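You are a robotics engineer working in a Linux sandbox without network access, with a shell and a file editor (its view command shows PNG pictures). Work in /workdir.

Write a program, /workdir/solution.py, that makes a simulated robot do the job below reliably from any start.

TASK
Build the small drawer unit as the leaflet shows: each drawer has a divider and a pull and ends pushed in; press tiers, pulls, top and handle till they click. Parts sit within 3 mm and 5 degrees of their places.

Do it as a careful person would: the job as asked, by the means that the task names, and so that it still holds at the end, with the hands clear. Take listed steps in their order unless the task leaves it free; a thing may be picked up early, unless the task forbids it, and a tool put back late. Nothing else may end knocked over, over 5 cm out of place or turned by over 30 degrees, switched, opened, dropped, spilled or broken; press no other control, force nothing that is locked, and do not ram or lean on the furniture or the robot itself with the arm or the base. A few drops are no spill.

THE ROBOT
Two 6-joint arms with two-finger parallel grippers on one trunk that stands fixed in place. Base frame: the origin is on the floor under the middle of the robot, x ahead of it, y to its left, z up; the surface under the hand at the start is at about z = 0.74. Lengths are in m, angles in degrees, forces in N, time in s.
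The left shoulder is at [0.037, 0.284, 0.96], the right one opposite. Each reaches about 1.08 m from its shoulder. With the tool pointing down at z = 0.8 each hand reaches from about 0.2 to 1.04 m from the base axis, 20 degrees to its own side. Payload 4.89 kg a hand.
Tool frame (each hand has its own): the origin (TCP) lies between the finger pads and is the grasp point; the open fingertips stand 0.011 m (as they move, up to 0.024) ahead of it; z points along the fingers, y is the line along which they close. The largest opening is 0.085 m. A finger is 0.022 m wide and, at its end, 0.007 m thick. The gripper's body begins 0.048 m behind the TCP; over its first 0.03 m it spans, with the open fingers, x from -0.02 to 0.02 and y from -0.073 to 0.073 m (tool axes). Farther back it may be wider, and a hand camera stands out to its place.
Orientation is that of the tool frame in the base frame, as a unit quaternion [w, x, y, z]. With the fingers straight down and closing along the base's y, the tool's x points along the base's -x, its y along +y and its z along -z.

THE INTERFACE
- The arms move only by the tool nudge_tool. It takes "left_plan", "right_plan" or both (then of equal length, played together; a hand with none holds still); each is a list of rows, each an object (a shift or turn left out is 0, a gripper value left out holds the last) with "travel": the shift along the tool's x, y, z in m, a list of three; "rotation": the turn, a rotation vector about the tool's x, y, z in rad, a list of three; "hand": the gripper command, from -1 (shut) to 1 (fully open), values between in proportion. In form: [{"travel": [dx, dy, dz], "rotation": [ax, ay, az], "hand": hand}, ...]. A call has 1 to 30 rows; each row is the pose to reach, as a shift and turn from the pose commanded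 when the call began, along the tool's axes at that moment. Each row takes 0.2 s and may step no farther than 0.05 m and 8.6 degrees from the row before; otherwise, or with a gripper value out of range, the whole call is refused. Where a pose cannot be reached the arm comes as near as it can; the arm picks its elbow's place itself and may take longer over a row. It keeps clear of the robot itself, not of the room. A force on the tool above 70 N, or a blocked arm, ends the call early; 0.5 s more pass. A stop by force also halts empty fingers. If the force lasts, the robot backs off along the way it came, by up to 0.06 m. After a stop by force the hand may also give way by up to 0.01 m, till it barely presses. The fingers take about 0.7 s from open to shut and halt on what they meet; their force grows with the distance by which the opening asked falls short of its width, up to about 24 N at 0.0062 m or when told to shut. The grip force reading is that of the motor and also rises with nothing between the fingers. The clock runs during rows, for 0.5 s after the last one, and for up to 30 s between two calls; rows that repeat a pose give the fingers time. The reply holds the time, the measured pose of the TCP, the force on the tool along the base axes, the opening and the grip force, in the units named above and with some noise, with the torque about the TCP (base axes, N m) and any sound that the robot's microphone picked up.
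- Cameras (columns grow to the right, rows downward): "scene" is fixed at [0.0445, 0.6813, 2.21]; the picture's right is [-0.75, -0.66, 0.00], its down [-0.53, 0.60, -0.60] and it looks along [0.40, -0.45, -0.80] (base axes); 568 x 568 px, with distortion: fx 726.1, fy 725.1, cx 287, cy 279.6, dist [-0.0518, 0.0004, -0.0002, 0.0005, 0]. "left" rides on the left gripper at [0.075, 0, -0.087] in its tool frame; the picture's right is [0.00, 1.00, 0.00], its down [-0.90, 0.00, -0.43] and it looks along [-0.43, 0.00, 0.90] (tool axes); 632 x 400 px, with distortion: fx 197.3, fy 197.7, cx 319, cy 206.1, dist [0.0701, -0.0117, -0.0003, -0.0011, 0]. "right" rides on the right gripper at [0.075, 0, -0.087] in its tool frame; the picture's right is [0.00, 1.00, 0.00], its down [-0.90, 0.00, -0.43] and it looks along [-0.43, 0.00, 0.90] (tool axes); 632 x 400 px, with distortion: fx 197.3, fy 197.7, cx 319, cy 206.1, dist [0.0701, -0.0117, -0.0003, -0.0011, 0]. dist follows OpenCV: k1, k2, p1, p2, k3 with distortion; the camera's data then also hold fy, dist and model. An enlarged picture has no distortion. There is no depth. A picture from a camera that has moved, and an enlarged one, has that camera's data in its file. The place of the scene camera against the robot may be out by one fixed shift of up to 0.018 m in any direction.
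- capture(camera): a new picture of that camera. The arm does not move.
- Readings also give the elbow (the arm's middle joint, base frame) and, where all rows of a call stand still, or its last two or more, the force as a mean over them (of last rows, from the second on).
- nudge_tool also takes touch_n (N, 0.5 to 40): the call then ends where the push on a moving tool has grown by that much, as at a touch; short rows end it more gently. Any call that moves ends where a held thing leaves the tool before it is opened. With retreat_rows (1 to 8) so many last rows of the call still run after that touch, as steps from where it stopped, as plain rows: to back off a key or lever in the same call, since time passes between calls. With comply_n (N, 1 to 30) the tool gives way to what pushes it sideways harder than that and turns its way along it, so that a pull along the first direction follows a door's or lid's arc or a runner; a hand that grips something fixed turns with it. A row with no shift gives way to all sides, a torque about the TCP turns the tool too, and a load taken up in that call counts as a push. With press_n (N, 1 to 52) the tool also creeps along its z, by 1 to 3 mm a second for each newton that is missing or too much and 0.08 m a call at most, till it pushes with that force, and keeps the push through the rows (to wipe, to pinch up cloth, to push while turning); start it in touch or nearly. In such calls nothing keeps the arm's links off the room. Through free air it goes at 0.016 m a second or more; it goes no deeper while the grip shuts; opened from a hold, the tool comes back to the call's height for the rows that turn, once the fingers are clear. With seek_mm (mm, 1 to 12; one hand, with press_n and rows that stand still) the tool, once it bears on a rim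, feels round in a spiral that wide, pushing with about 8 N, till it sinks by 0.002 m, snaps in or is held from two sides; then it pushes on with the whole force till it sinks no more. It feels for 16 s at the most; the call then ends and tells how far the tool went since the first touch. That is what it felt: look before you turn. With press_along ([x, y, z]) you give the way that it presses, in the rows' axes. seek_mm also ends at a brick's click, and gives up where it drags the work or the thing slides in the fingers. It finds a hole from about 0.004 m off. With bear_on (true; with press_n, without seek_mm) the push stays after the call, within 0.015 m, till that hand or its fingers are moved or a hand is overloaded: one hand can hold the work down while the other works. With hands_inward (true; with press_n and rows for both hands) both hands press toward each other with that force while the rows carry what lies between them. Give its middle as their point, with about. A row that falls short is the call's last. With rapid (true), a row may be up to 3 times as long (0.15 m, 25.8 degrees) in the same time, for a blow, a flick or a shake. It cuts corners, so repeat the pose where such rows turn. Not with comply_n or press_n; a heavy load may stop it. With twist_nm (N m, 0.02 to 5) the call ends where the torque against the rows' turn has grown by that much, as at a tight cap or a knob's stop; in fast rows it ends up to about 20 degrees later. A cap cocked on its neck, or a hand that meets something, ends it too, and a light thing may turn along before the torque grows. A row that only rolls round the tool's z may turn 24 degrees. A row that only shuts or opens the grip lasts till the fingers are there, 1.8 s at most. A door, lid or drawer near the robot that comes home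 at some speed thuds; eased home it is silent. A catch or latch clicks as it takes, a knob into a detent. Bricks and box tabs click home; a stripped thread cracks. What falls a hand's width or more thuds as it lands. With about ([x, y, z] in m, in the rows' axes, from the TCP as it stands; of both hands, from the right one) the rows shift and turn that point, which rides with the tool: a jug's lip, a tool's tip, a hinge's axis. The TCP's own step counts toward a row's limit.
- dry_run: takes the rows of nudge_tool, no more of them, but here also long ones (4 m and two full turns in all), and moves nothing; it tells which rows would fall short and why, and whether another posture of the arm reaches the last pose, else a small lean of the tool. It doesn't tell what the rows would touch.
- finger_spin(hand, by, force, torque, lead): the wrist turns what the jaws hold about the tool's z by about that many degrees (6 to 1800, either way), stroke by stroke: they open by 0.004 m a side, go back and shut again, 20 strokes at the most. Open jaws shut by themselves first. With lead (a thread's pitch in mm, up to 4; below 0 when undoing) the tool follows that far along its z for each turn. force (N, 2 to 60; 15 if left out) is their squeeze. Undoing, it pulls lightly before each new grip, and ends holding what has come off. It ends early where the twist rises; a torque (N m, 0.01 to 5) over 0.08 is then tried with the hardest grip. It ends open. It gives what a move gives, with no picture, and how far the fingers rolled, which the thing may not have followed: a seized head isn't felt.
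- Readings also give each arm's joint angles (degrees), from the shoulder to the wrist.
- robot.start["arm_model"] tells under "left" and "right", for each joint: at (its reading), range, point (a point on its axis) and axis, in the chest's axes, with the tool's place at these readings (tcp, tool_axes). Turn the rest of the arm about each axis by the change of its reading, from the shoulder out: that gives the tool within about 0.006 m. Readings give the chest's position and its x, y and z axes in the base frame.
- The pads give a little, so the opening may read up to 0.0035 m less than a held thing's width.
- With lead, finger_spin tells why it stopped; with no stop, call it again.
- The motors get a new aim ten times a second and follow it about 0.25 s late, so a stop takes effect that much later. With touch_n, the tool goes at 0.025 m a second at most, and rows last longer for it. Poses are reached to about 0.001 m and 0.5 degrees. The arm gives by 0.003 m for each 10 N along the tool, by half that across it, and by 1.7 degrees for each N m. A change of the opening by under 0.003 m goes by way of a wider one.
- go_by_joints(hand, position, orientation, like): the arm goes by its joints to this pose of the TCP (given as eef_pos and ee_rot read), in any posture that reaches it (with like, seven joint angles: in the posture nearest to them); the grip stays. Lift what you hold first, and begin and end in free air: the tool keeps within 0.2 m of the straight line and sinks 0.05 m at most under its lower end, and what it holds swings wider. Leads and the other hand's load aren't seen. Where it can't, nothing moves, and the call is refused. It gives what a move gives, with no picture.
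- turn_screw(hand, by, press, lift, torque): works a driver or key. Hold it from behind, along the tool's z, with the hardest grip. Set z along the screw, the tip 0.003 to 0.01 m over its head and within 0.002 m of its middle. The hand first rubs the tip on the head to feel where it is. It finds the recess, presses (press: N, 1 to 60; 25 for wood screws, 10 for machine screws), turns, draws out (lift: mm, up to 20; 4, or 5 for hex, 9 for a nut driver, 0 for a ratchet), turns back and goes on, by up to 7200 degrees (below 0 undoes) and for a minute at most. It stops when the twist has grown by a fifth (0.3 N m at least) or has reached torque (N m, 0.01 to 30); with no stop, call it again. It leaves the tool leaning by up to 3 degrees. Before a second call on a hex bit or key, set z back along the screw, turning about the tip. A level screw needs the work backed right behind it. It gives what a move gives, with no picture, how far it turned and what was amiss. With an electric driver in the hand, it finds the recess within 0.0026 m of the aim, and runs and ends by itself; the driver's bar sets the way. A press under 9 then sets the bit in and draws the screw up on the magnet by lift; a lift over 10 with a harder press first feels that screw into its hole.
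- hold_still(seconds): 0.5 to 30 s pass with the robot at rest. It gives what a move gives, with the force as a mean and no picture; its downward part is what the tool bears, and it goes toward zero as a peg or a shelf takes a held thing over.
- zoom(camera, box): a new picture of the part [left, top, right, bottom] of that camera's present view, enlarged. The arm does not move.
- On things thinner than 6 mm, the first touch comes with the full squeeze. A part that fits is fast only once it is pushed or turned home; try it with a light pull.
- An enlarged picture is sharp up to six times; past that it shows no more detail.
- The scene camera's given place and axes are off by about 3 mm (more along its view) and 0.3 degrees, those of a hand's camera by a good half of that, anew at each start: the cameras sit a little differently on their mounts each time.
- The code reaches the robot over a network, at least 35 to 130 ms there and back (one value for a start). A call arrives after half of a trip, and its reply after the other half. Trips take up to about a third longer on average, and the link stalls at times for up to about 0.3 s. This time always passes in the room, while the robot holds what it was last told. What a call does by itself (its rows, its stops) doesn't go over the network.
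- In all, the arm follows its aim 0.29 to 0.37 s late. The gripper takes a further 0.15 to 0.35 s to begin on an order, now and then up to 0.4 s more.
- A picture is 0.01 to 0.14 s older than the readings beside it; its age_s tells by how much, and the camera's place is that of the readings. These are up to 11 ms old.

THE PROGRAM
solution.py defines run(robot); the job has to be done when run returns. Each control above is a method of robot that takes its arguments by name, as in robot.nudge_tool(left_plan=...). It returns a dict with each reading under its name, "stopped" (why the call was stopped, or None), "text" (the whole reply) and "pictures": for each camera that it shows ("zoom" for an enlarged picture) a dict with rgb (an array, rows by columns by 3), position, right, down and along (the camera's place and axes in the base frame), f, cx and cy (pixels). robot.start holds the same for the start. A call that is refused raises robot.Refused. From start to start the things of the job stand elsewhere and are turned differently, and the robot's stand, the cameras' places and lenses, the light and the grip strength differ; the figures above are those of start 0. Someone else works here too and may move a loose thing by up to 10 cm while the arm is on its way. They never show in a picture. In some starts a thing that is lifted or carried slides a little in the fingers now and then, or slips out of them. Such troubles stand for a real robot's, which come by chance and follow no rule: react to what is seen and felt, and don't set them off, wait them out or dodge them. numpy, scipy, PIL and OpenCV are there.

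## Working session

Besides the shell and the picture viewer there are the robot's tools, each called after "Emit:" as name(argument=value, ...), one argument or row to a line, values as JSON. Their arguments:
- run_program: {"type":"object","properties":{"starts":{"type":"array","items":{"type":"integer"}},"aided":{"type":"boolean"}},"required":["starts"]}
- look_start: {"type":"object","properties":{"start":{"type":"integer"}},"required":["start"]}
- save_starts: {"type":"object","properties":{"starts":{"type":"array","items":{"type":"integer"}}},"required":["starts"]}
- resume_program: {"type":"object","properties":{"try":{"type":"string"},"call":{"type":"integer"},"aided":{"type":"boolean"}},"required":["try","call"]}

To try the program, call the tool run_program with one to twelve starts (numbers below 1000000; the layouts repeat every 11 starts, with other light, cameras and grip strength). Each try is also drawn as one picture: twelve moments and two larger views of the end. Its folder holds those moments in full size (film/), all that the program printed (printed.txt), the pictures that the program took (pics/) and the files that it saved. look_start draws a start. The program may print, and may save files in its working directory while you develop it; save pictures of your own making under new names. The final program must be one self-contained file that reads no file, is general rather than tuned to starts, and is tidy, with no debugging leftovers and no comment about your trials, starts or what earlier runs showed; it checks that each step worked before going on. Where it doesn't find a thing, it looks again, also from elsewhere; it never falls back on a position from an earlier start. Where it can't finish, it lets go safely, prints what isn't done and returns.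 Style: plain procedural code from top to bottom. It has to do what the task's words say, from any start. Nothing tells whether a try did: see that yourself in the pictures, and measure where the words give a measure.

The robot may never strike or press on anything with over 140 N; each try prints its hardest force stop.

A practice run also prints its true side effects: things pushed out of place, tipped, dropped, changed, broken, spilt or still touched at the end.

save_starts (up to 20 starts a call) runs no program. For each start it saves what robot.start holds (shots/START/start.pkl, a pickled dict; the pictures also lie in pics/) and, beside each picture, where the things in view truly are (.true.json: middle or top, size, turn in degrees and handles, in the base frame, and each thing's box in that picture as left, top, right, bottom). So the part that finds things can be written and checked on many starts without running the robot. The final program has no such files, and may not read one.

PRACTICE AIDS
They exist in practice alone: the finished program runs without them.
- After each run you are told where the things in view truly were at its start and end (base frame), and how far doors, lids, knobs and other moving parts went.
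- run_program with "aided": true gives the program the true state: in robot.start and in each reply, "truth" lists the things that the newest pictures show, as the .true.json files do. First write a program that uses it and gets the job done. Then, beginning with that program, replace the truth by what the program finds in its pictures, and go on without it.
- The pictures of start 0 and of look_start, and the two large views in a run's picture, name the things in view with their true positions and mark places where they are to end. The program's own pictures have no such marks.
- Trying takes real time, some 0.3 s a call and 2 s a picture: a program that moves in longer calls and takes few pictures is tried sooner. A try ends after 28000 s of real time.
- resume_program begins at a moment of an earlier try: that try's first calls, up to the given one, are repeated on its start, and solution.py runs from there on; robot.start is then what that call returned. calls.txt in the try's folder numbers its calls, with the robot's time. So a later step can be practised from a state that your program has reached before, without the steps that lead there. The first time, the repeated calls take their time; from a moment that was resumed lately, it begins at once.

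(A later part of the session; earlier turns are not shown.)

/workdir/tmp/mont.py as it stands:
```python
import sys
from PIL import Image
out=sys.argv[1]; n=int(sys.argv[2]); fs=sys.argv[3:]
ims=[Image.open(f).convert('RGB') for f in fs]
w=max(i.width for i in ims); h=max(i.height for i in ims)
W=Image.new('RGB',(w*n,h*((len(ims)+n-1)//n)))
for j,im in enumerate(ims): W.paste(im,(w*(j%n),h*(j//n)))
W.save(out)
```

```bash
cd /workdir; D=runs/004_start1; head -28 $D/printed.txt; Z=($(ls $D/pics/*zoom*.png)); python3 tmp/mont.py tmp/a.png 3 ${Z[@]:0:12}; python3 tmp/mont.py tmp/b.png 3 ${Z[@]:12:5}  ${Z[@]:21:9};  python3 tmp/mont.py tmp/c.png 2 ${Z[@]:17:4}
```

```text
mv left [0.6  0.45 1.  ] err mm [0.8 1.7 1.7] deg [0.23 0.   0.  ] None [0.1, -0.1, -0.1] 0.0855 2.6
mv right [0.6827 0.026  0.8946] err mm [-1.48  0.7  -2.42] deg [0.11 0.   0.  ] None [0.3, -0.6, -0.7] 0.0852 5.9
mv right [0.711  0.0543 0.8946] err mm [-0.2   0.98 -0.22] deg [0.16 0.   0.08] None [-0.4, 0.2, -0.5] 0.0852 9.2
mv right [0.7355 0.0402 0.8946] err mm [ 0.57  0.04 -0.12] deg [ 0.25 -0.05 -0.02] None [-0.4, 0.4, -0.2] 0.0852 11.7
mv right [0.6865 0.0402 0.8946] err mm [-1.17  0.14  0.08] deg [-0.11  0.03 -0.09] None [0.0, 0.0, 0.3] 0.0852 15.8
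mv right [ 0.711  -0.0023  0.8946] err mm [ 0.1  -0.68 -0.12] deg [-0.16  0.   -0.  ] None [0.0, -0.4, 0.0] 0.0852 19.6
mv right [0.7384 0.036  0.8944] err mm [-5.26 -5.76 -1.55] deg [  2.3   -3.72 -10.35] None [-0.3, -0.6, -0.2] 0.0852 22.3
mv right [0.6306 0.026  0.8705] err mm [ -3.75 -24.6   -4.21] deg [-7.64 -2.78 -7.95] None [-0.3, 0.3, -0.1] 0.0852 24.8
mv right [ 0.6983 -0.18    0.8696] err mm [ 35.41  -9.5  -14.57] deg [ -3.56  -2.53 -10.1 ] None [0.3, 0.4, 0.2] 0.0852 26.9
mv right [ 0.718  -0.1603  0.8696] err mm [ 31.5   -4.81 -12.07] deg [ -2.52   3.33 -10.22] None [0.1, 0.1, 0.4] 0.0852 30.1
mv right [ 0.7351 -0.1701  0.8696] err mm [ 32.93  -2.35 -12.97] deg [  1.8    3.93 -10.38] None [0.1, 0.6, -0.2] 0.0852 32.7
mv right [ 0.7009 -0.1701  0.8696] err mm [ 32.97  -7.76 -13.77] deg [ -4.41  -0.48 -10.41] None [0.0, -0.1, 0.2] 0.0852 36.8
mv right [ 0.718  -0.1997  0.8696] err mm [ 38.9   -3.49 -14.57] deg [  2.35  -3.33 -10.31] None [-0.2, 0.6, -0.1] 0.0852 40.5
mv right [ 0.7455 -0.17    0.8674] err mm [ 32.78   0.28 -12.95] deg [  2.62  -3.53 -10.31] None [1.0, -0.4, -0.8] 0.0852 43.4
mv right [ 0.653  -0.18    0.8508] err mm [ 36.42 -14.3  -18.09] deg [-7.5  -2.53 -7.86] None [0.0, -0.3, -0.1] 0.0852 45.7
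mv right [ 0.8691 -0.435   0.8064] err mm [ 81.08  28.9  -20.22] deg [ -3.56  -2.53 -10.33] None [-0.1, 1.0, -0.6] 0.0852 48.5
mv right [ 0.863  -0.4411  0.8064] err mm [ 82.6   30.52 -21.02] deg [ -2.44   3.57 -10.47] None [-0.7, 0.7, -0.9] 0.0852 51.8
mv right [ 0.8577 -0.4381  0.8064] err mm [ 80.4   28.06 -20.12] deg [  1.8    3.93 -10.13] None [0.8, -0.2, 0.9] 0.0852 54.3
mv right [ 0.8683 -0.4381  0.8064] err mm [ 80.9   31.96 -19.32] deg [ -4.23  -0.29 -10.3 ] None [0.4, -0.1, -0.5] 0.0852 58.4
mv right [ 0.863  -0.4289  0.8064] err mm [ 80.2   30.28 -18.02] deg [  2.6   -3.41 -10.31] None [1.1, -0.1, 0.4] 0.0852 62.2
mv right [ 0.8443 -0.435   0.8036] err mm [ 81.42  26.3  -20.22] deg [-7.41 -2.65 -7.99] None [-0.5, 0.0, 1.3] 0.0852 65.5
mv right [ 0.88 -0.2   0.98] err mm [29.7 14.9 -5.5] deg [-5.81 -2.55 -8.96] None [0.3, -0.3, 0.6] 0.0852 68.0
mv right [ 0.92 -0.08  0.98] err mm [ 8.3 21.2  1. ] deg [-8.06 -2.42 -7.46] None [0.5, 0.5, 0.0] 0.0852 69.6
mv right [ 0.7  -0.3   0.98] err mm [ 52.8 -10.6 -17.7] deg [ -3.21  -2.76 -10.22] None [-0.2, -0.5, 0.3] 0.0852 72.6
mv left [0.8471 0.062  0.8659] err mm [1.   1.7  0.82] deg [ 0.21 -0.17 -0.14] None [-0.5, 0.6, 0.1] 0.0855 76.7
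mv left [0.8689 0.1087 0.8659] err mm [-0.05  0.94 -0.88] deg [0.01 0.04 0.13] None [-0.7, 0.0, -0.1] 0.0855 79.9
mv left [0.827  0.0998 0.8461] err mm [-0.83 -0.16  0.3 ] deg [ 0.07 -0.07 -0.14] None [-0.6, 1.2, 0.3] 0.0855 81.7
mv left [0.8767 0.245  0.8896] err mm [ 0.12 -0.1  -0.22] deg [ 0.23 -0.11  0.11] None [0.6, 0.2, 0.1] 0.0855 83.6
```

View /workdir/tmp/a.png

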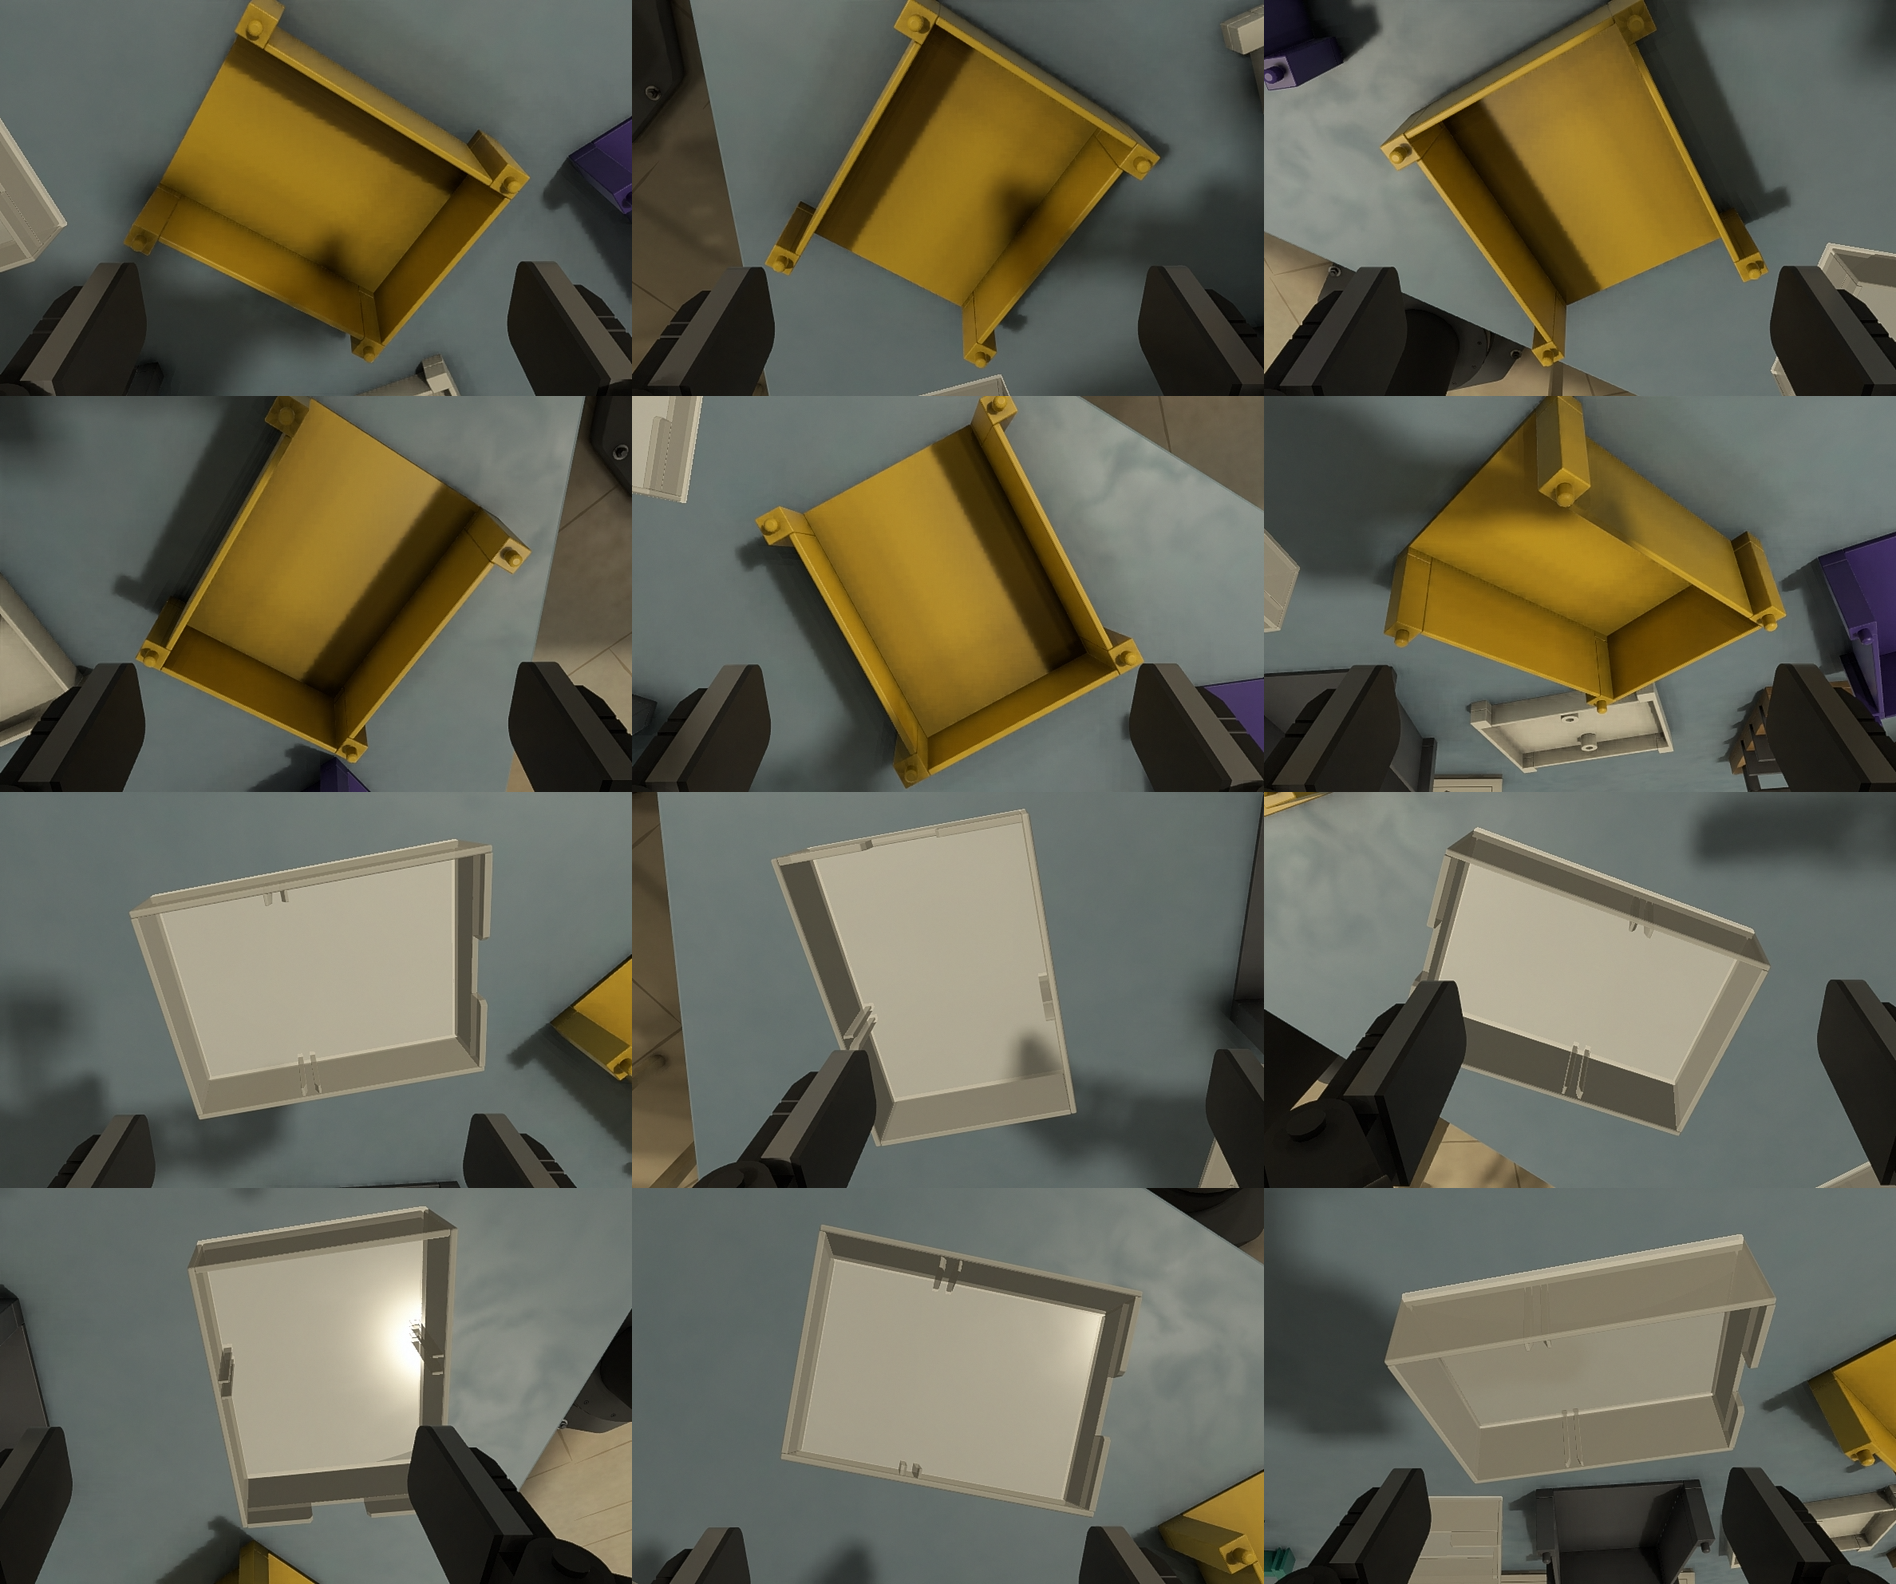

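View /workdir/tmp/b.png

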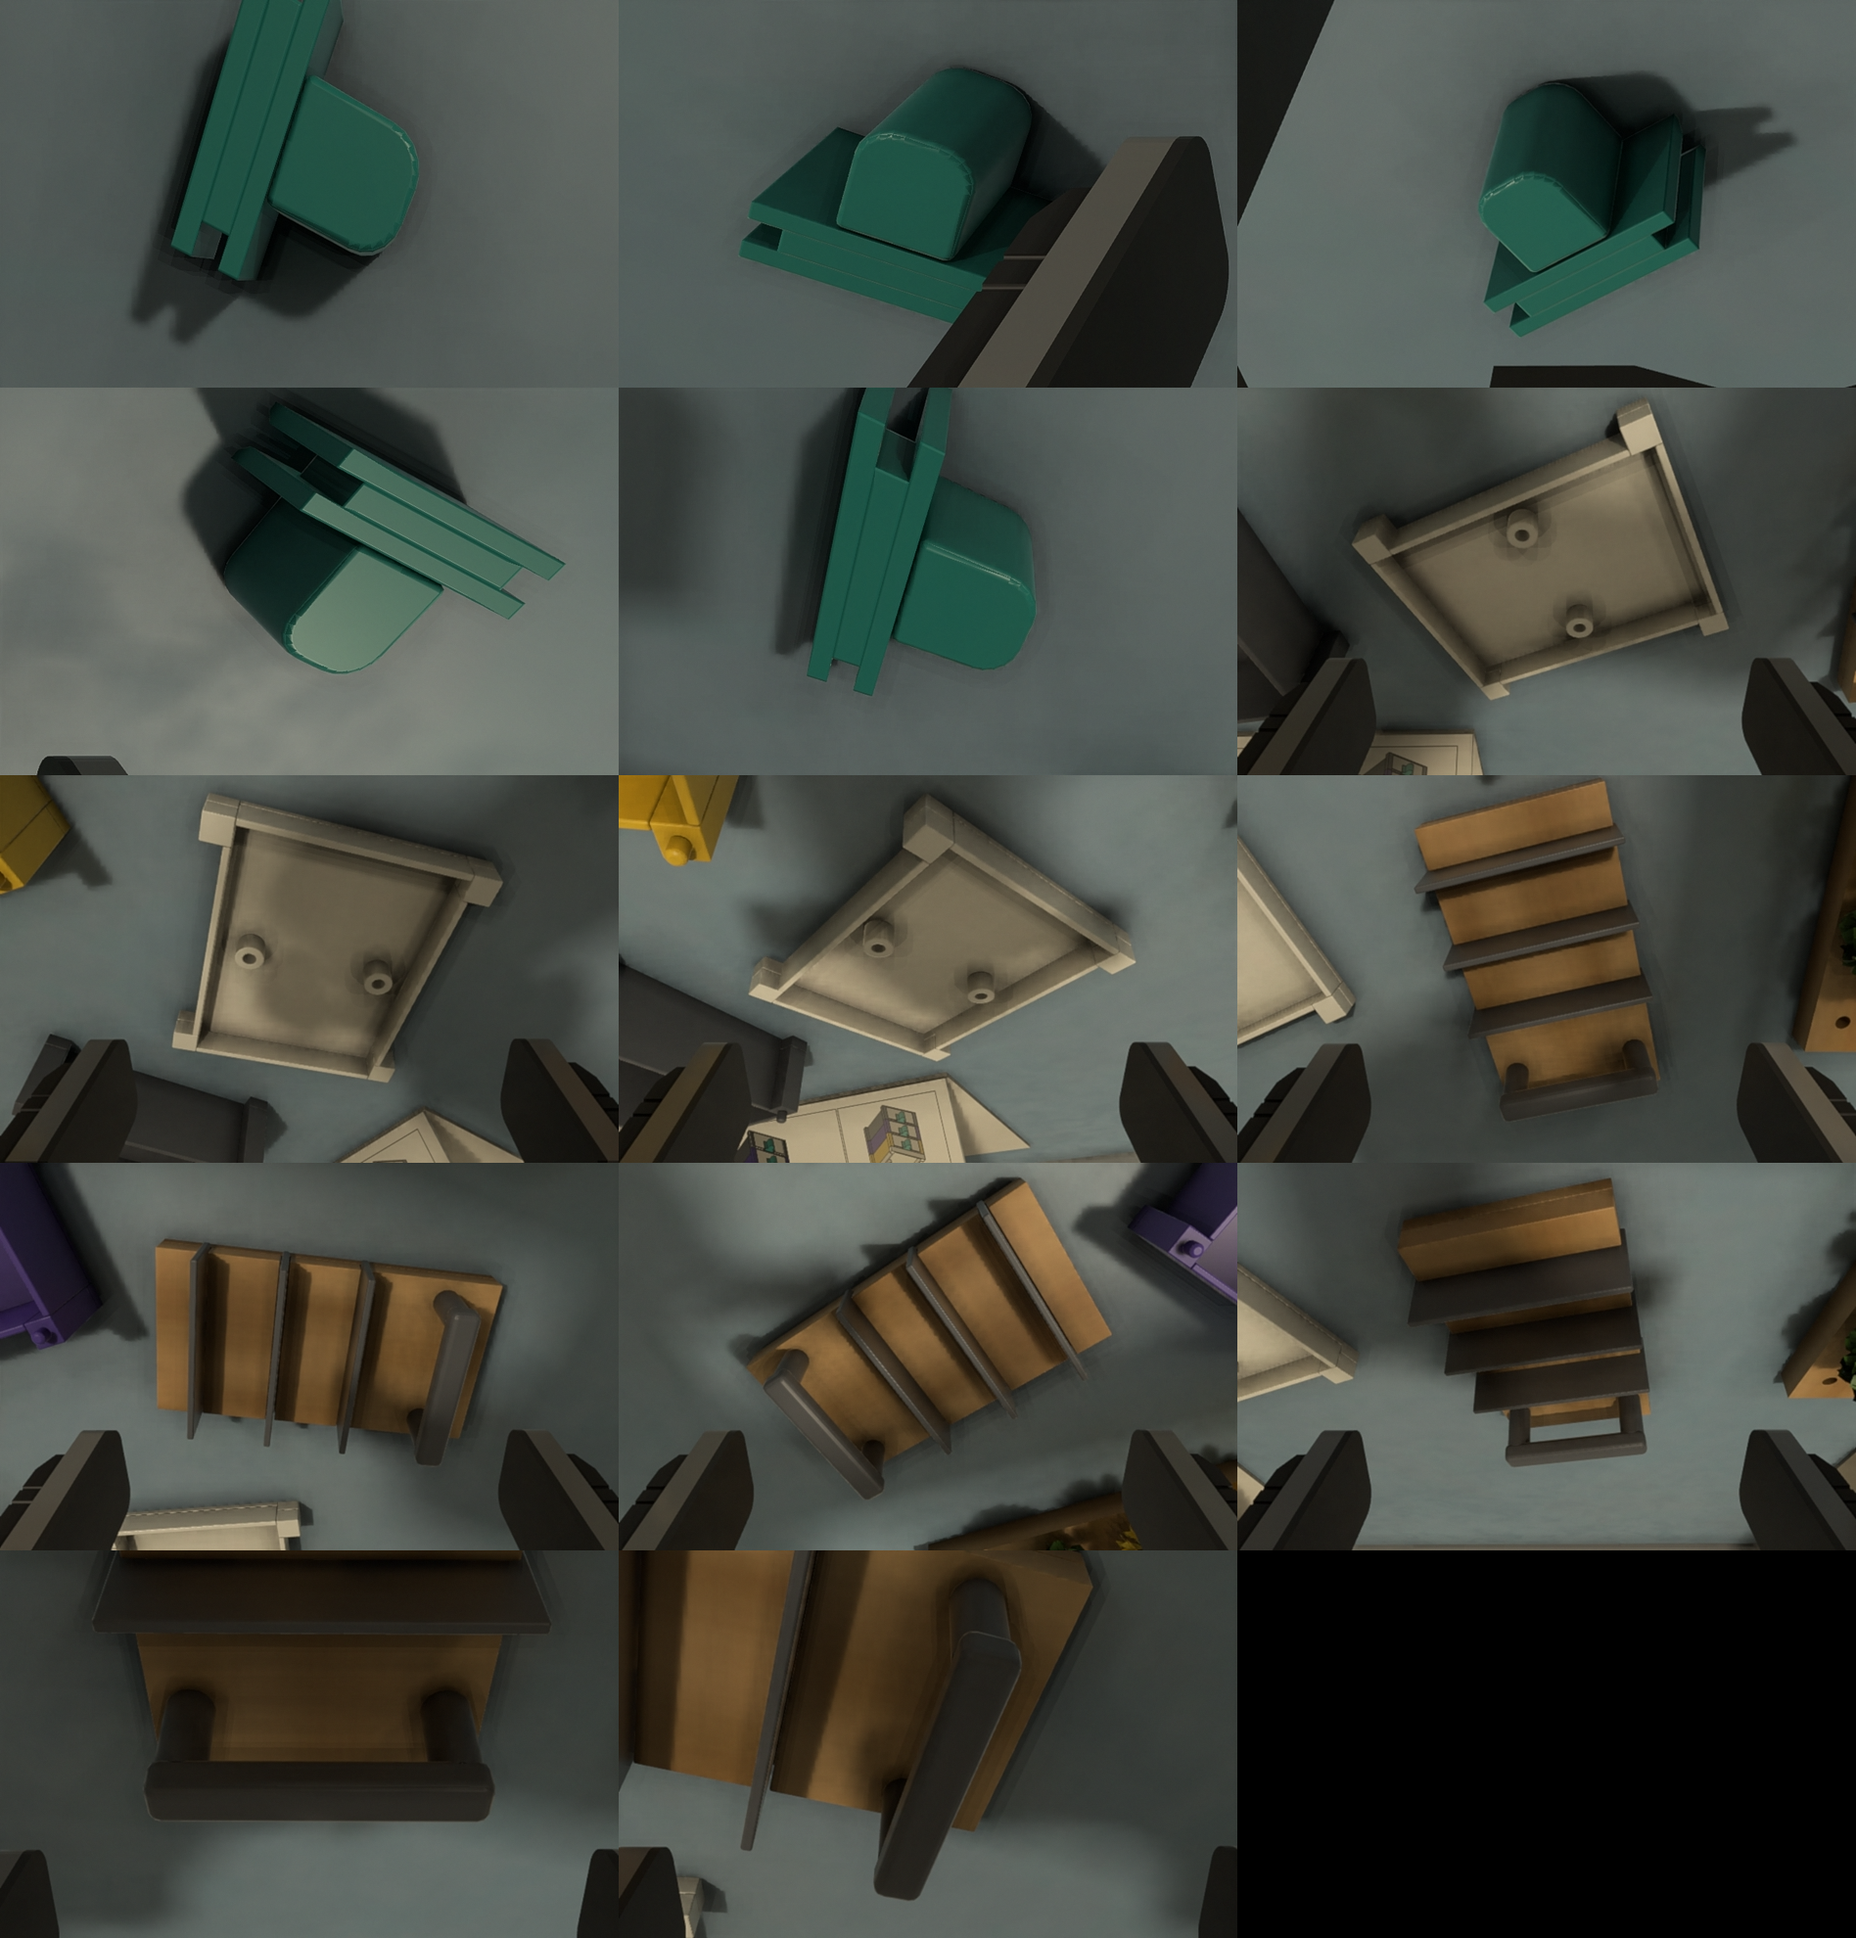

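View /workdir/tmp/c.png

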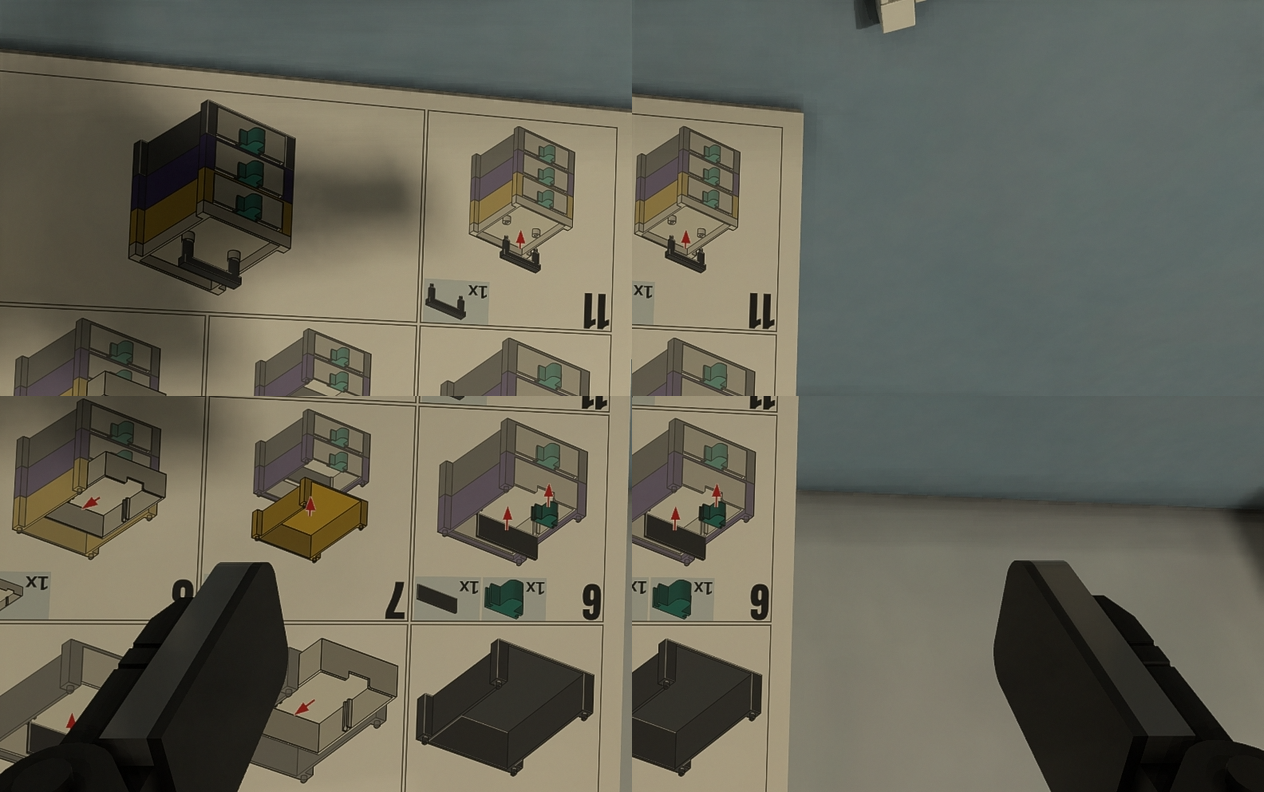

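View /workdir/runs/004_start1/film.png

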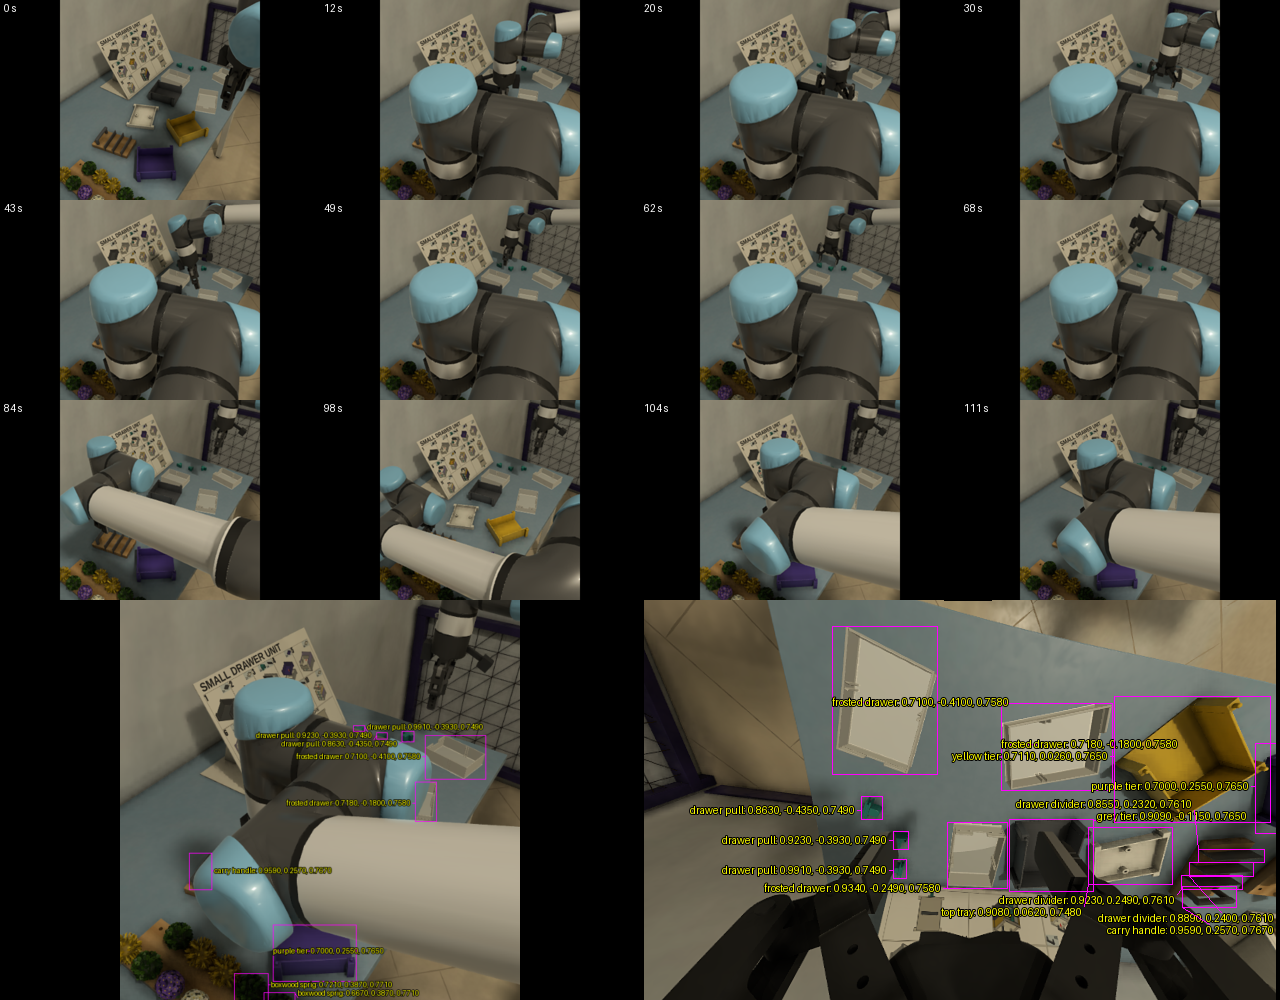

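```bash
cd /workdir; cat > dev/cad.py <<'EOF'
import numpy as np, cv2, pickle, glob
from scipy.spatial.transform import Rotation as Rot
from scipy.ndimage import map_coordinates
from scipy.optimize import least_squares
def rz(a): return Rot.from_euler('z',a,degrees=True).as_matrix()
def box_edges(b):
    x0,x1,y0,y1,z0,z1=b; E=[]
    for z in (z0,z1): E+=[((x0,y0,z),(x1,y0,z)),((x0,y1,z),(x1,y1,z)),((x0,y0,z),(x0,y1,z)),((x1,y0,z),(x1,y1,z))]
    for x in (x0,x1):
        for y in (y0,y1): E.append(((x,y,z0),(x,y,z1)))
    return E
def circle(cx,cy,z,r,n=16):
    a=np.linspace(0,2*np.pi,n+1); r=r/np.cos(np.pi/n/1.4)
    P=[(cx+r*np.cos(t),cy+r*np.sin(t),z) for t in a]; return list(zip(P[:-1],P[1:]))
def sx(s,a,b): return (min(s*a,s*b),max(s*a,s*b))
def tier(p):
    B=[(-p['xi'],p['xi'],-p['yo'],p['yb'],0,p['fl']),(-p['xi'],p['xi'],p['yb'],p['yo'],0,p['h'])]
    for s in(-1,1):
        B.append((*sx(s,p['xi'],p['xw']),-p['yp'],p['yp'],0,p['h']))
        for t in(-1,1): B.append((*sx(s,p['xi'],p['xo']),*sx(t,p['yp'],p['yo']),0,p['h']))
    return B,[]
def drawer(p):
    B=[(-p['xo'],p['xo'],-p['yo'],p['yo'],0,p['fl']),(-p['xi'],p['xi'],p['yb'],p['yo'],p['fl'],p['h']),(-p['xi'],p['xi'],-p['yo'],-p['yf'],p['fl'],p['nz'])]
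    for s in(-1,1):
        B.append((*sx(s,p['xi'],p['xo']),-p['yo'],p['yo'],p['fl'],p['h']))
        B.append((*sx(s,p['nx'],p['xi']),-p['yo'],-p['yf'],p['nz'],p['h']))
        for t in(-1,1): B.append((*sx(s,p['rx'],p['xi']),*(p['ry']+np.array(sx(t,p['g'],p['g2']))),p['fl'],p['rh']))
    return B,[]
def pull(p):
    B=[(-p['xo'],p['xo'],p['y1'],p['y0'],0,p['h']),(-p['xw'],p['xw'],p['y2'],p['y1'],p['wz'],p['h']),(-p['xo'],p['xo'],p['y3'],p['y2'],0,p['h']),(-p['xk'],p['xk'],p['y4'],p['y3'],0,p['hk'])]
    return B,[]
def tray(p):
    B=[(-p['xi'],p['xi'],-p['yb'],p['yb'],0,p['fl'])];E=[]
    for s in(-1,1):
        B.append((-p['xp'],p['xp'],*sx(s,p['yb'],p['yo']),0,p['h']))
        B.append((*sx(s,p['xi'],p['xw']),-p['yp'],p['yp'],0,p['h']))
        for t in(-1,1): B.append((*sx(s,p['xp'],p['xo']),*sx(t,p['yp'],p['yo']),0,p['h']))
        E+=circle(s*p['bx'],p['by'],p['bh'],p['br'])+circle(s*p['bx'],p['by'],p['bh'],p['bi'])
    return B,E
def rack(p):
    B=[(-p['rx'],p['rx'],p['r0'],p['r1'],0,p['rh'])]
    for k in range(3): B.append((-p['dx'],p['dx'],k*p['pitch']-p['dt'],k*p['pitch']+p['dt'],6,p['dh']))
    B.append((-p['hx'],p['hx'],p['hy']-p['hw'],p['hy']+p['hw'],p['h0'],p['h1']))
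    return B,[]
PAR={'tier':dict(xi=46,xw=49,xo=58,yp=53,yo=65,yb=62,fl=3,h=44),
 'drawer':dict(xo=45,xi=42.6,yo=63,yb=60.6,yf=60.6,fl=2,h=36,nx=12.5,nz=24,rx=39,ry=6,g=2,g2=3.5,rh=32),
 'pull':dict(xo=16,xw=12,y0=12,y1=9.6,y2=6.4,y3=4,y4=-12,xk=8,h=18,hk=17.9,wz=6),
 'tray':dict(xi=46,xw=49,xp=46,xo=58,yp=53,yo=65,yb=62,fl=3,h=16,bx=30,by=0,bh=14,br=6.5,bi=3),
 'rack':dict(rx=40,r0=-22,r1=120,rh=14,dx=42,dt=1.3,dh=36,pitch=35,hx=36.5,hy=107,hw=6,h0=39,h1=48)}
FN=dict(tier=tier,drawer=drawer,pull=pull,tray=tray,rack=rack)
def inside(P,B,eps):
    return ((P[:,None,:]>B[None,:,0::2]+eps)&(P[:,None,:]<B[None,:,1::2]-eps)).all(2).any(1)
def samples(kind,p,spec=None,step=1.0):
    B,E2=FN[kind](p); B=np.array(B,float); E=np.array(sum([box_edges(b) for b in B],[])+E2,float)
    if spec is None:
        idx=[];ts=[]
        for i,(a,b) in enumerate(E):
            n=max(1,int(np.linalg.norm(b-a)/step)); idx+=[i]*n; ts+=list((np.arange(n)+.5)/n)
        idx=np.array(idx);ts=np.array(ts)
        P=E[idx,0]+(E[idx,1]-E[idx,0])*ts[:,None]; D=E[idx,1]-E[idx,0]; D/=np.linalg.norm(D,axis=1)[:,None]
        ax=np.abs(D).argmax(1); u=np.eye(3)[(ax+1)%3]; v=np.eye(3)[(ax+2)%3]
        q=np.array([inside(P+.02*(a*u+b*v),B,0) for a,b in((1,1),(1,-1),(-1,-1),(-1,1))]).sum(0)
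        keep=(q==1)|(q==3)|(idx>=12*len(B)); spec=(idx[keep],ts[keep])
    idx,ts=spec; D=E[idx,1]-E[idx,0]
    return E[idx,0]+D*ts[:,None],D/np.linalg.norm(D,axis=1)[:,None],B,spec
def hidden(P,c,B,eps=0.05):
    d=c-P; inv=1/np.where(np.abs(d)<1e-9,1e-9,d)
    t0=(B[None,:,0::2]+eps-P[:,None])*inv[:,None]; t1=(B[None,:,1::2]-eps-P[:,None])*inv[:,None]
    tn=np.minimum(t0,t1).max(2); tf=np.maximum(t0,t1).min(2)
    return ((tn<tf)&(tf>0)&(tn<1)).any(1)
def camera(pic,cal):
    R=np.array([pic['right'],pic['down'],pic['along']]).T; U,_,V=np.linalg.svd(R); R=U@V
    return R@Rot.from_rotvec(np.radians(cal[3:6])).as_matrix(), np.array(pic['position'])*1000+R@cal[:3]
def proj(P,pic,cal):
    R,c=camera(pic,cal); q=(P-c)@R
    return np.c_[pic['cx']+pic['f']*q[:,0]/q[:,2],pic['cy']+pic['f']*q[:,1]/q[:,2]]
def world(P,pose): return P@rz(pose[2]).T+[pose[0],pose[1],740]
def measure(pic,uv,n,R):
    if 'L' not in pic: pic['L']=cv2.GaussianBlur(np.log(pic['rgb'].astype(np.float32)+12),(0,0),.6)
    s=np.arange(-R-1,R+1.01,.5); t=np.c_[-n[:,1],n[:,0]]; prof=0
    for k in(-1.5,0,1.5):
        X=uv[:,None]+s[None,:,None]*n[:,None]+k*t[:,None]
        prof=prof+cv2.remap(pic['L'],X[...,0].astype(np.float32),X[...,1].astype(np.float32),cv2.INTER_LINEAR,borderMode=cv2.BORDER_REPLICATE)/3
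    g=np.linalg.norm(prof[:,2:]-prof[:,:-2],axis=2); s=s[1:-1]
    pk=(g[:,1:-1]>g[:,:-2])&(g[:,1:-1]>=g[:,2:])&(g[:,1:-1]>.04)
    sc=pk*np.sqrt(np.minimum(g[:,1:-1],.3))*np.exp(-(s[1:-1]/R)**2*1.5); j=sc.argmax(1)+1; i=np.arange(len(j))
    a,b,c=g[i,j-1],g[i,j],g[i,j+1]; off=s[j]+.5*np.clip(.5*(a-c)/(a-2*b+c-1e-9),-1,1)
    return off,sc.max(1)>0
def fit(groups,cal,free,Rs,fitcal=True):
    # groups: list of dict(kind,pose,pics)
    for R in Rs:
        obs=[]
        for g in groups:
            P,D,B,spec=samples(g['kind'],PAR[g['kind']],step=.5 if g['kind']=='pull' else 1.5); g['spec']=spec
            for pic in g['pics']:
                c=camera(pic,cal)[1]; cl=rz(g['pose'][2]).T@(c-[g['pose'][0],g['pose'][1],740])
                vis=~hidden(P,cl,B); uv=proj(world(P,g['pose']),pic,cal); t=proj(world(P+.1*D,g['pose']),pic,cal)-uv
                t/=np.linalg.norm(t,axis=1)[:,None]; n=np.c_[t[:,1],-t[:,0]]; H,W=pic['rgb'].shape[:2]
                vis&=(uv[:,0]>2)&(uv[:,0]<W-3)&(uv[:,1]>2)&(uv[:,1]<H-3)
                off,ok=measure(pic,uv,n,R); ok&=vis; pic['dbg']=(uv,vis,ok,off)
                obs.append((g,pic,ok,(uv+off[:,None]*n)[ok],n[ok]))
        keys=[(k,a) for k in free for a in free[k]]
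        x0=np.r_[cal,np.concatenate([g['pose'] for g in groups]),[PAR[k][a] for k,a in keys]]
        def unpack(x):
            for i,g in enumerate(groups): g['pose']=x[6+3*i:9+3*i].copy()
            for (k,a),v in zip(keys,x[6+3*len(groups):]): PAR[k][a]=v
            return x[:6]
        def res(x):
            cal=unpack(x); out=[(x-x0)*.3,(cal-cal0)*(np.r_[1,1,1,8,8,8]*.3 if fitcal else 1000)]
            for g in groups: g['W']=world(samples(g['kind'],PAR[g['kind']],g['spec'])[0],g['pose'])
            for g,pic,ok,m,n in obs: out.append(((proj(g['W'][ok],pic,cal)-m)*n).sum(1))
            return np.concatenate(out)
        cal0=np.zeros(6) if fitcal else cal.copy()
        s=least_squares(res,x0,loss='cauchy',f_scale=max(.4,R/4),max_nfev=8); cal=unpack(s.x)
        print('R',R,'med',np.round(np.median(np.abs(s.fun)),3),'cal',np.round(cal,2),[np.round(g['pose'],2).tolist() for g in groups])
    for k in free: print(k,{a:round(float(PAR[k][a]),2) for a in PAR[k]})
    return cal
def draw(pic,k=2):
    im=cv2.resize((255*(pic['rgb']/255.)**.7).astype(np.uint8)[...,::-1],None,fx=k,fy=k,interpolation=cv2.INTER_CUBIC); uv,vis,ok,off=pic['dbg']
    for p,o,f in zip(uv[vis],ok[vis],off[vis]):
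        cv2.circle(im,tuple(np.round(((p+.5)*k-.5)*4).astype(int)),4,(0,255,0) if o and abs(f)<.8 else (0,0,255),-1,cv2.LINE_AA,2)
    return im
def load(pat): return [pickle.load(open(f,'rb'))['pic'] for f in sorted(glob.glob(pat))]
EOF
cat > dev/fit1.py <<'EOF'
from cad import *
D='/workdir/runs/004_start1/'
G=[dict(kind='tier',pose=np.array([711,26,-32.]),pics=load(D+'tier*.pkl')),dict(kind='drawer',pose=np.array([718,-180,-161.]),pics=load(D+'drawer*.pkl'))]
cal=fit(G,np.zeros(6),{},[8,6,4,3])
cal=fit(G,cal,{'tier':['xi','xw','yp','yb','fl','h'],'drawer':['xi','yb','yf','fl','nx','nz','rx','ry','g','g2','rh']},[6,4,3,2,2])
cal=fit(G,cal,{'tier':['xi','xw','yp','yb','fl','h','xo','yo'],'drawer':['xo','h','xi','yb','yf','fl','nx','nz','rx','ry','g','g2','rh']},[2,2])
cv2.imwrite('/workdir/tmp/a.png',np.vstack([np.hstack([draw(G[0]['pics'][i],1.5) for i in (0,3)]),np.hstack([draw(G[1]['pics'][i],1.5) for i in (0,2)]),np.hstack([draw(G[1]['pics'][i],1.5) for i in (3,4)])]))
G=[dict(kind='pull',pose=np.array([863,-435,165.]),pics=load(D+'pull*.pkl'))]
fit(G,cal,{},[25,15,10,6],False)
fit(G,cal,{'pull':['xo','xw','y1','y2','y3','y4','xk','h','hk','wz']},[10,6,4,3],False)
cv2.imwrite('/workdir/tmp/b.png',np.vstack([np.hstack([draw(G[0]['pics'][i],1.5) for i in ii]) for ii in ((0,1),(2,3),(4,4))]))
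EOF
cd dev; time python3 fit1.py
```

```text
R 8 med 2.026 cal [-0.1   0.45 -0.28 -0.22 -0.15 -0.17] [[711.12, 25.6, -31.72], [718.38, -180.24, -160.52]]
R 6 med 1.354 cal [-0.45 -0.14 -0.61 -0.56 -0.21 -0.09] [[711.16, 25.25, -31.52], [718.4, -180.42, -160.34]]
R 4 med 0.69 cal [-1.44  1.32 -1.34 -0.36 -0.08  0.07] [[711.42, 24.92, -31.49], [718.91, -180.41, -160.42]]
R 3 med 0.481 cal [-1.85  2.55 -1.45 -0.1  -0.02  0.13] [[711.48, 24.85, -31.5], [719.21, -180.51, -160.43]]
R 6 med 0.436 cal [-1.4   2.84 -1.68 -0.02 -0.13  0.33] [[711.4, 24.82, -31.74], [719.17, -180.36, -160.65]]
R 4 med 0.367 cal [-1.53  3.01 -1.63  0.03 -0.1   0.39] [[711.39, 24.81, -31.8], [719.2, -180.32, -160.7]]
R 3 med 0.346 cal [-1.57  2.97 -1.63  0.02 -0.1   0.42] [[711.4, 24.81, -31.82], [719.21, -180.31, -160.72]]
R 2 med 0.331 cal [-1.6   2.95 -1.63  0.01 -0.09  0.42] [[711.41, 24.81, -31.81], [719.22, -180.31, -160.72]]
R 2 med 0.334 cal [-1.6   2.97 -1.63  0.02 -0.09  0.42] [[711.42, 24.81, -31.81], [719.22, -180.32, -160.71]]
tier {'xi': 46.13, 'xw': 49.02, 'xo': 58.0, 'yp': 53.32, 'yo': 65.0, 'yb': 62.4, 'fl': 2.12, 'h': 43.49}
drawer {'xo': 45.0, 'xi': 42.72, 'yo': 63.0, 'yb': 60.75, 'yf': 60.74, 'fl': 6.42, 'h': 36.0, 'nx': 12.22, 'nz': 26.16, 'rx': 38.73, 'ry': 6.37, 'g': 1.49, 'g2': 3.97, 'rh': 35.04}
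R 2 med 0.294 cal [-1.85  2.42 -0.55 -0.08 -0.03  0.28] [[711.4, 24.81, -31.67], [719.29, -180.39, -160.57]]
R 2 med 0.3 cal [-1.9   2.37 -0.46 -0.09 -0.01  0.26] [[711.41, 24.81, -31.64], [719.29, -180.41, -160.55]]
tier {'xi': 45.93, 'xw': 48.83, 'xo': 57.72, 'yp': 53.09, 'yo': 64.72, 'yb': 62.15, 'fl': 2.04, 'h': 43.12}
drawer {'xo': 44.92, 'xi': 42.67, 'yo': 63.0, 'yb': 60.65, 'yf': 60.59, 'fl': 5.77, 'h': 35.14, 'nx': 12.26, 'nz': 25.35, 'rx': 38.64, 'ry': 6.3, 'g': 1.56, 'g2': 4.03, 'rh': 34.53}
R 25 med 2.427 cal [-1.89  2.37 -0.46 -0.12 -0.01  0.25] [[863.54, -435.22, 164.95]]
R 15 med 1.937 cal [-1.89  2.37 -0.46 -0.14 -0.02  0.25] [[863.6, -435.24, 164.92]]
R 10 med 1.739 cal [-1.89  2.38 -0.46 -0.14 -0.02  0.25] [[863.59, -435.23, 164.87]]
R 6 med 1.339 cal [-1.89  2.38 -0.46 -0.14 -0.02  0.25] [[863.54, -435.2, 164.85]]
R 10 med 1.059 cal [-2.07  2.37 -0.46 -0.03  0.06  0.29] [[864.0, -435.64, 164.6]]
R 6 med 0.613 cal [-2.07  2.37 -0.46 -0.03  0.06  0.29] [[864.07, -435.71, 164.56]]
R 4 med 0.49 cal [-2.07  2.37 -0.46 -0.03  0.05  0.29] [[864.07, -435.76, 164.58]]
R 3 med 0.442 cal [-2.07  2.37 -0.46 -0.04  0.05  0.29] [[864.06, -435.75, 164.61]]
pull {'xo': 15.42, 'xw': 11.02, 'y0': 12.0, 'y1': 9.41, 'y2': 6.12, 'y3': 3.56, 'y4': -11.94, 'xk': 7.12, 'h': 17.33, 'hk': 17.3, 'wz': 53.0}
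real	0m17.994s
user	0m26.266s
sys	0m0.560s
```

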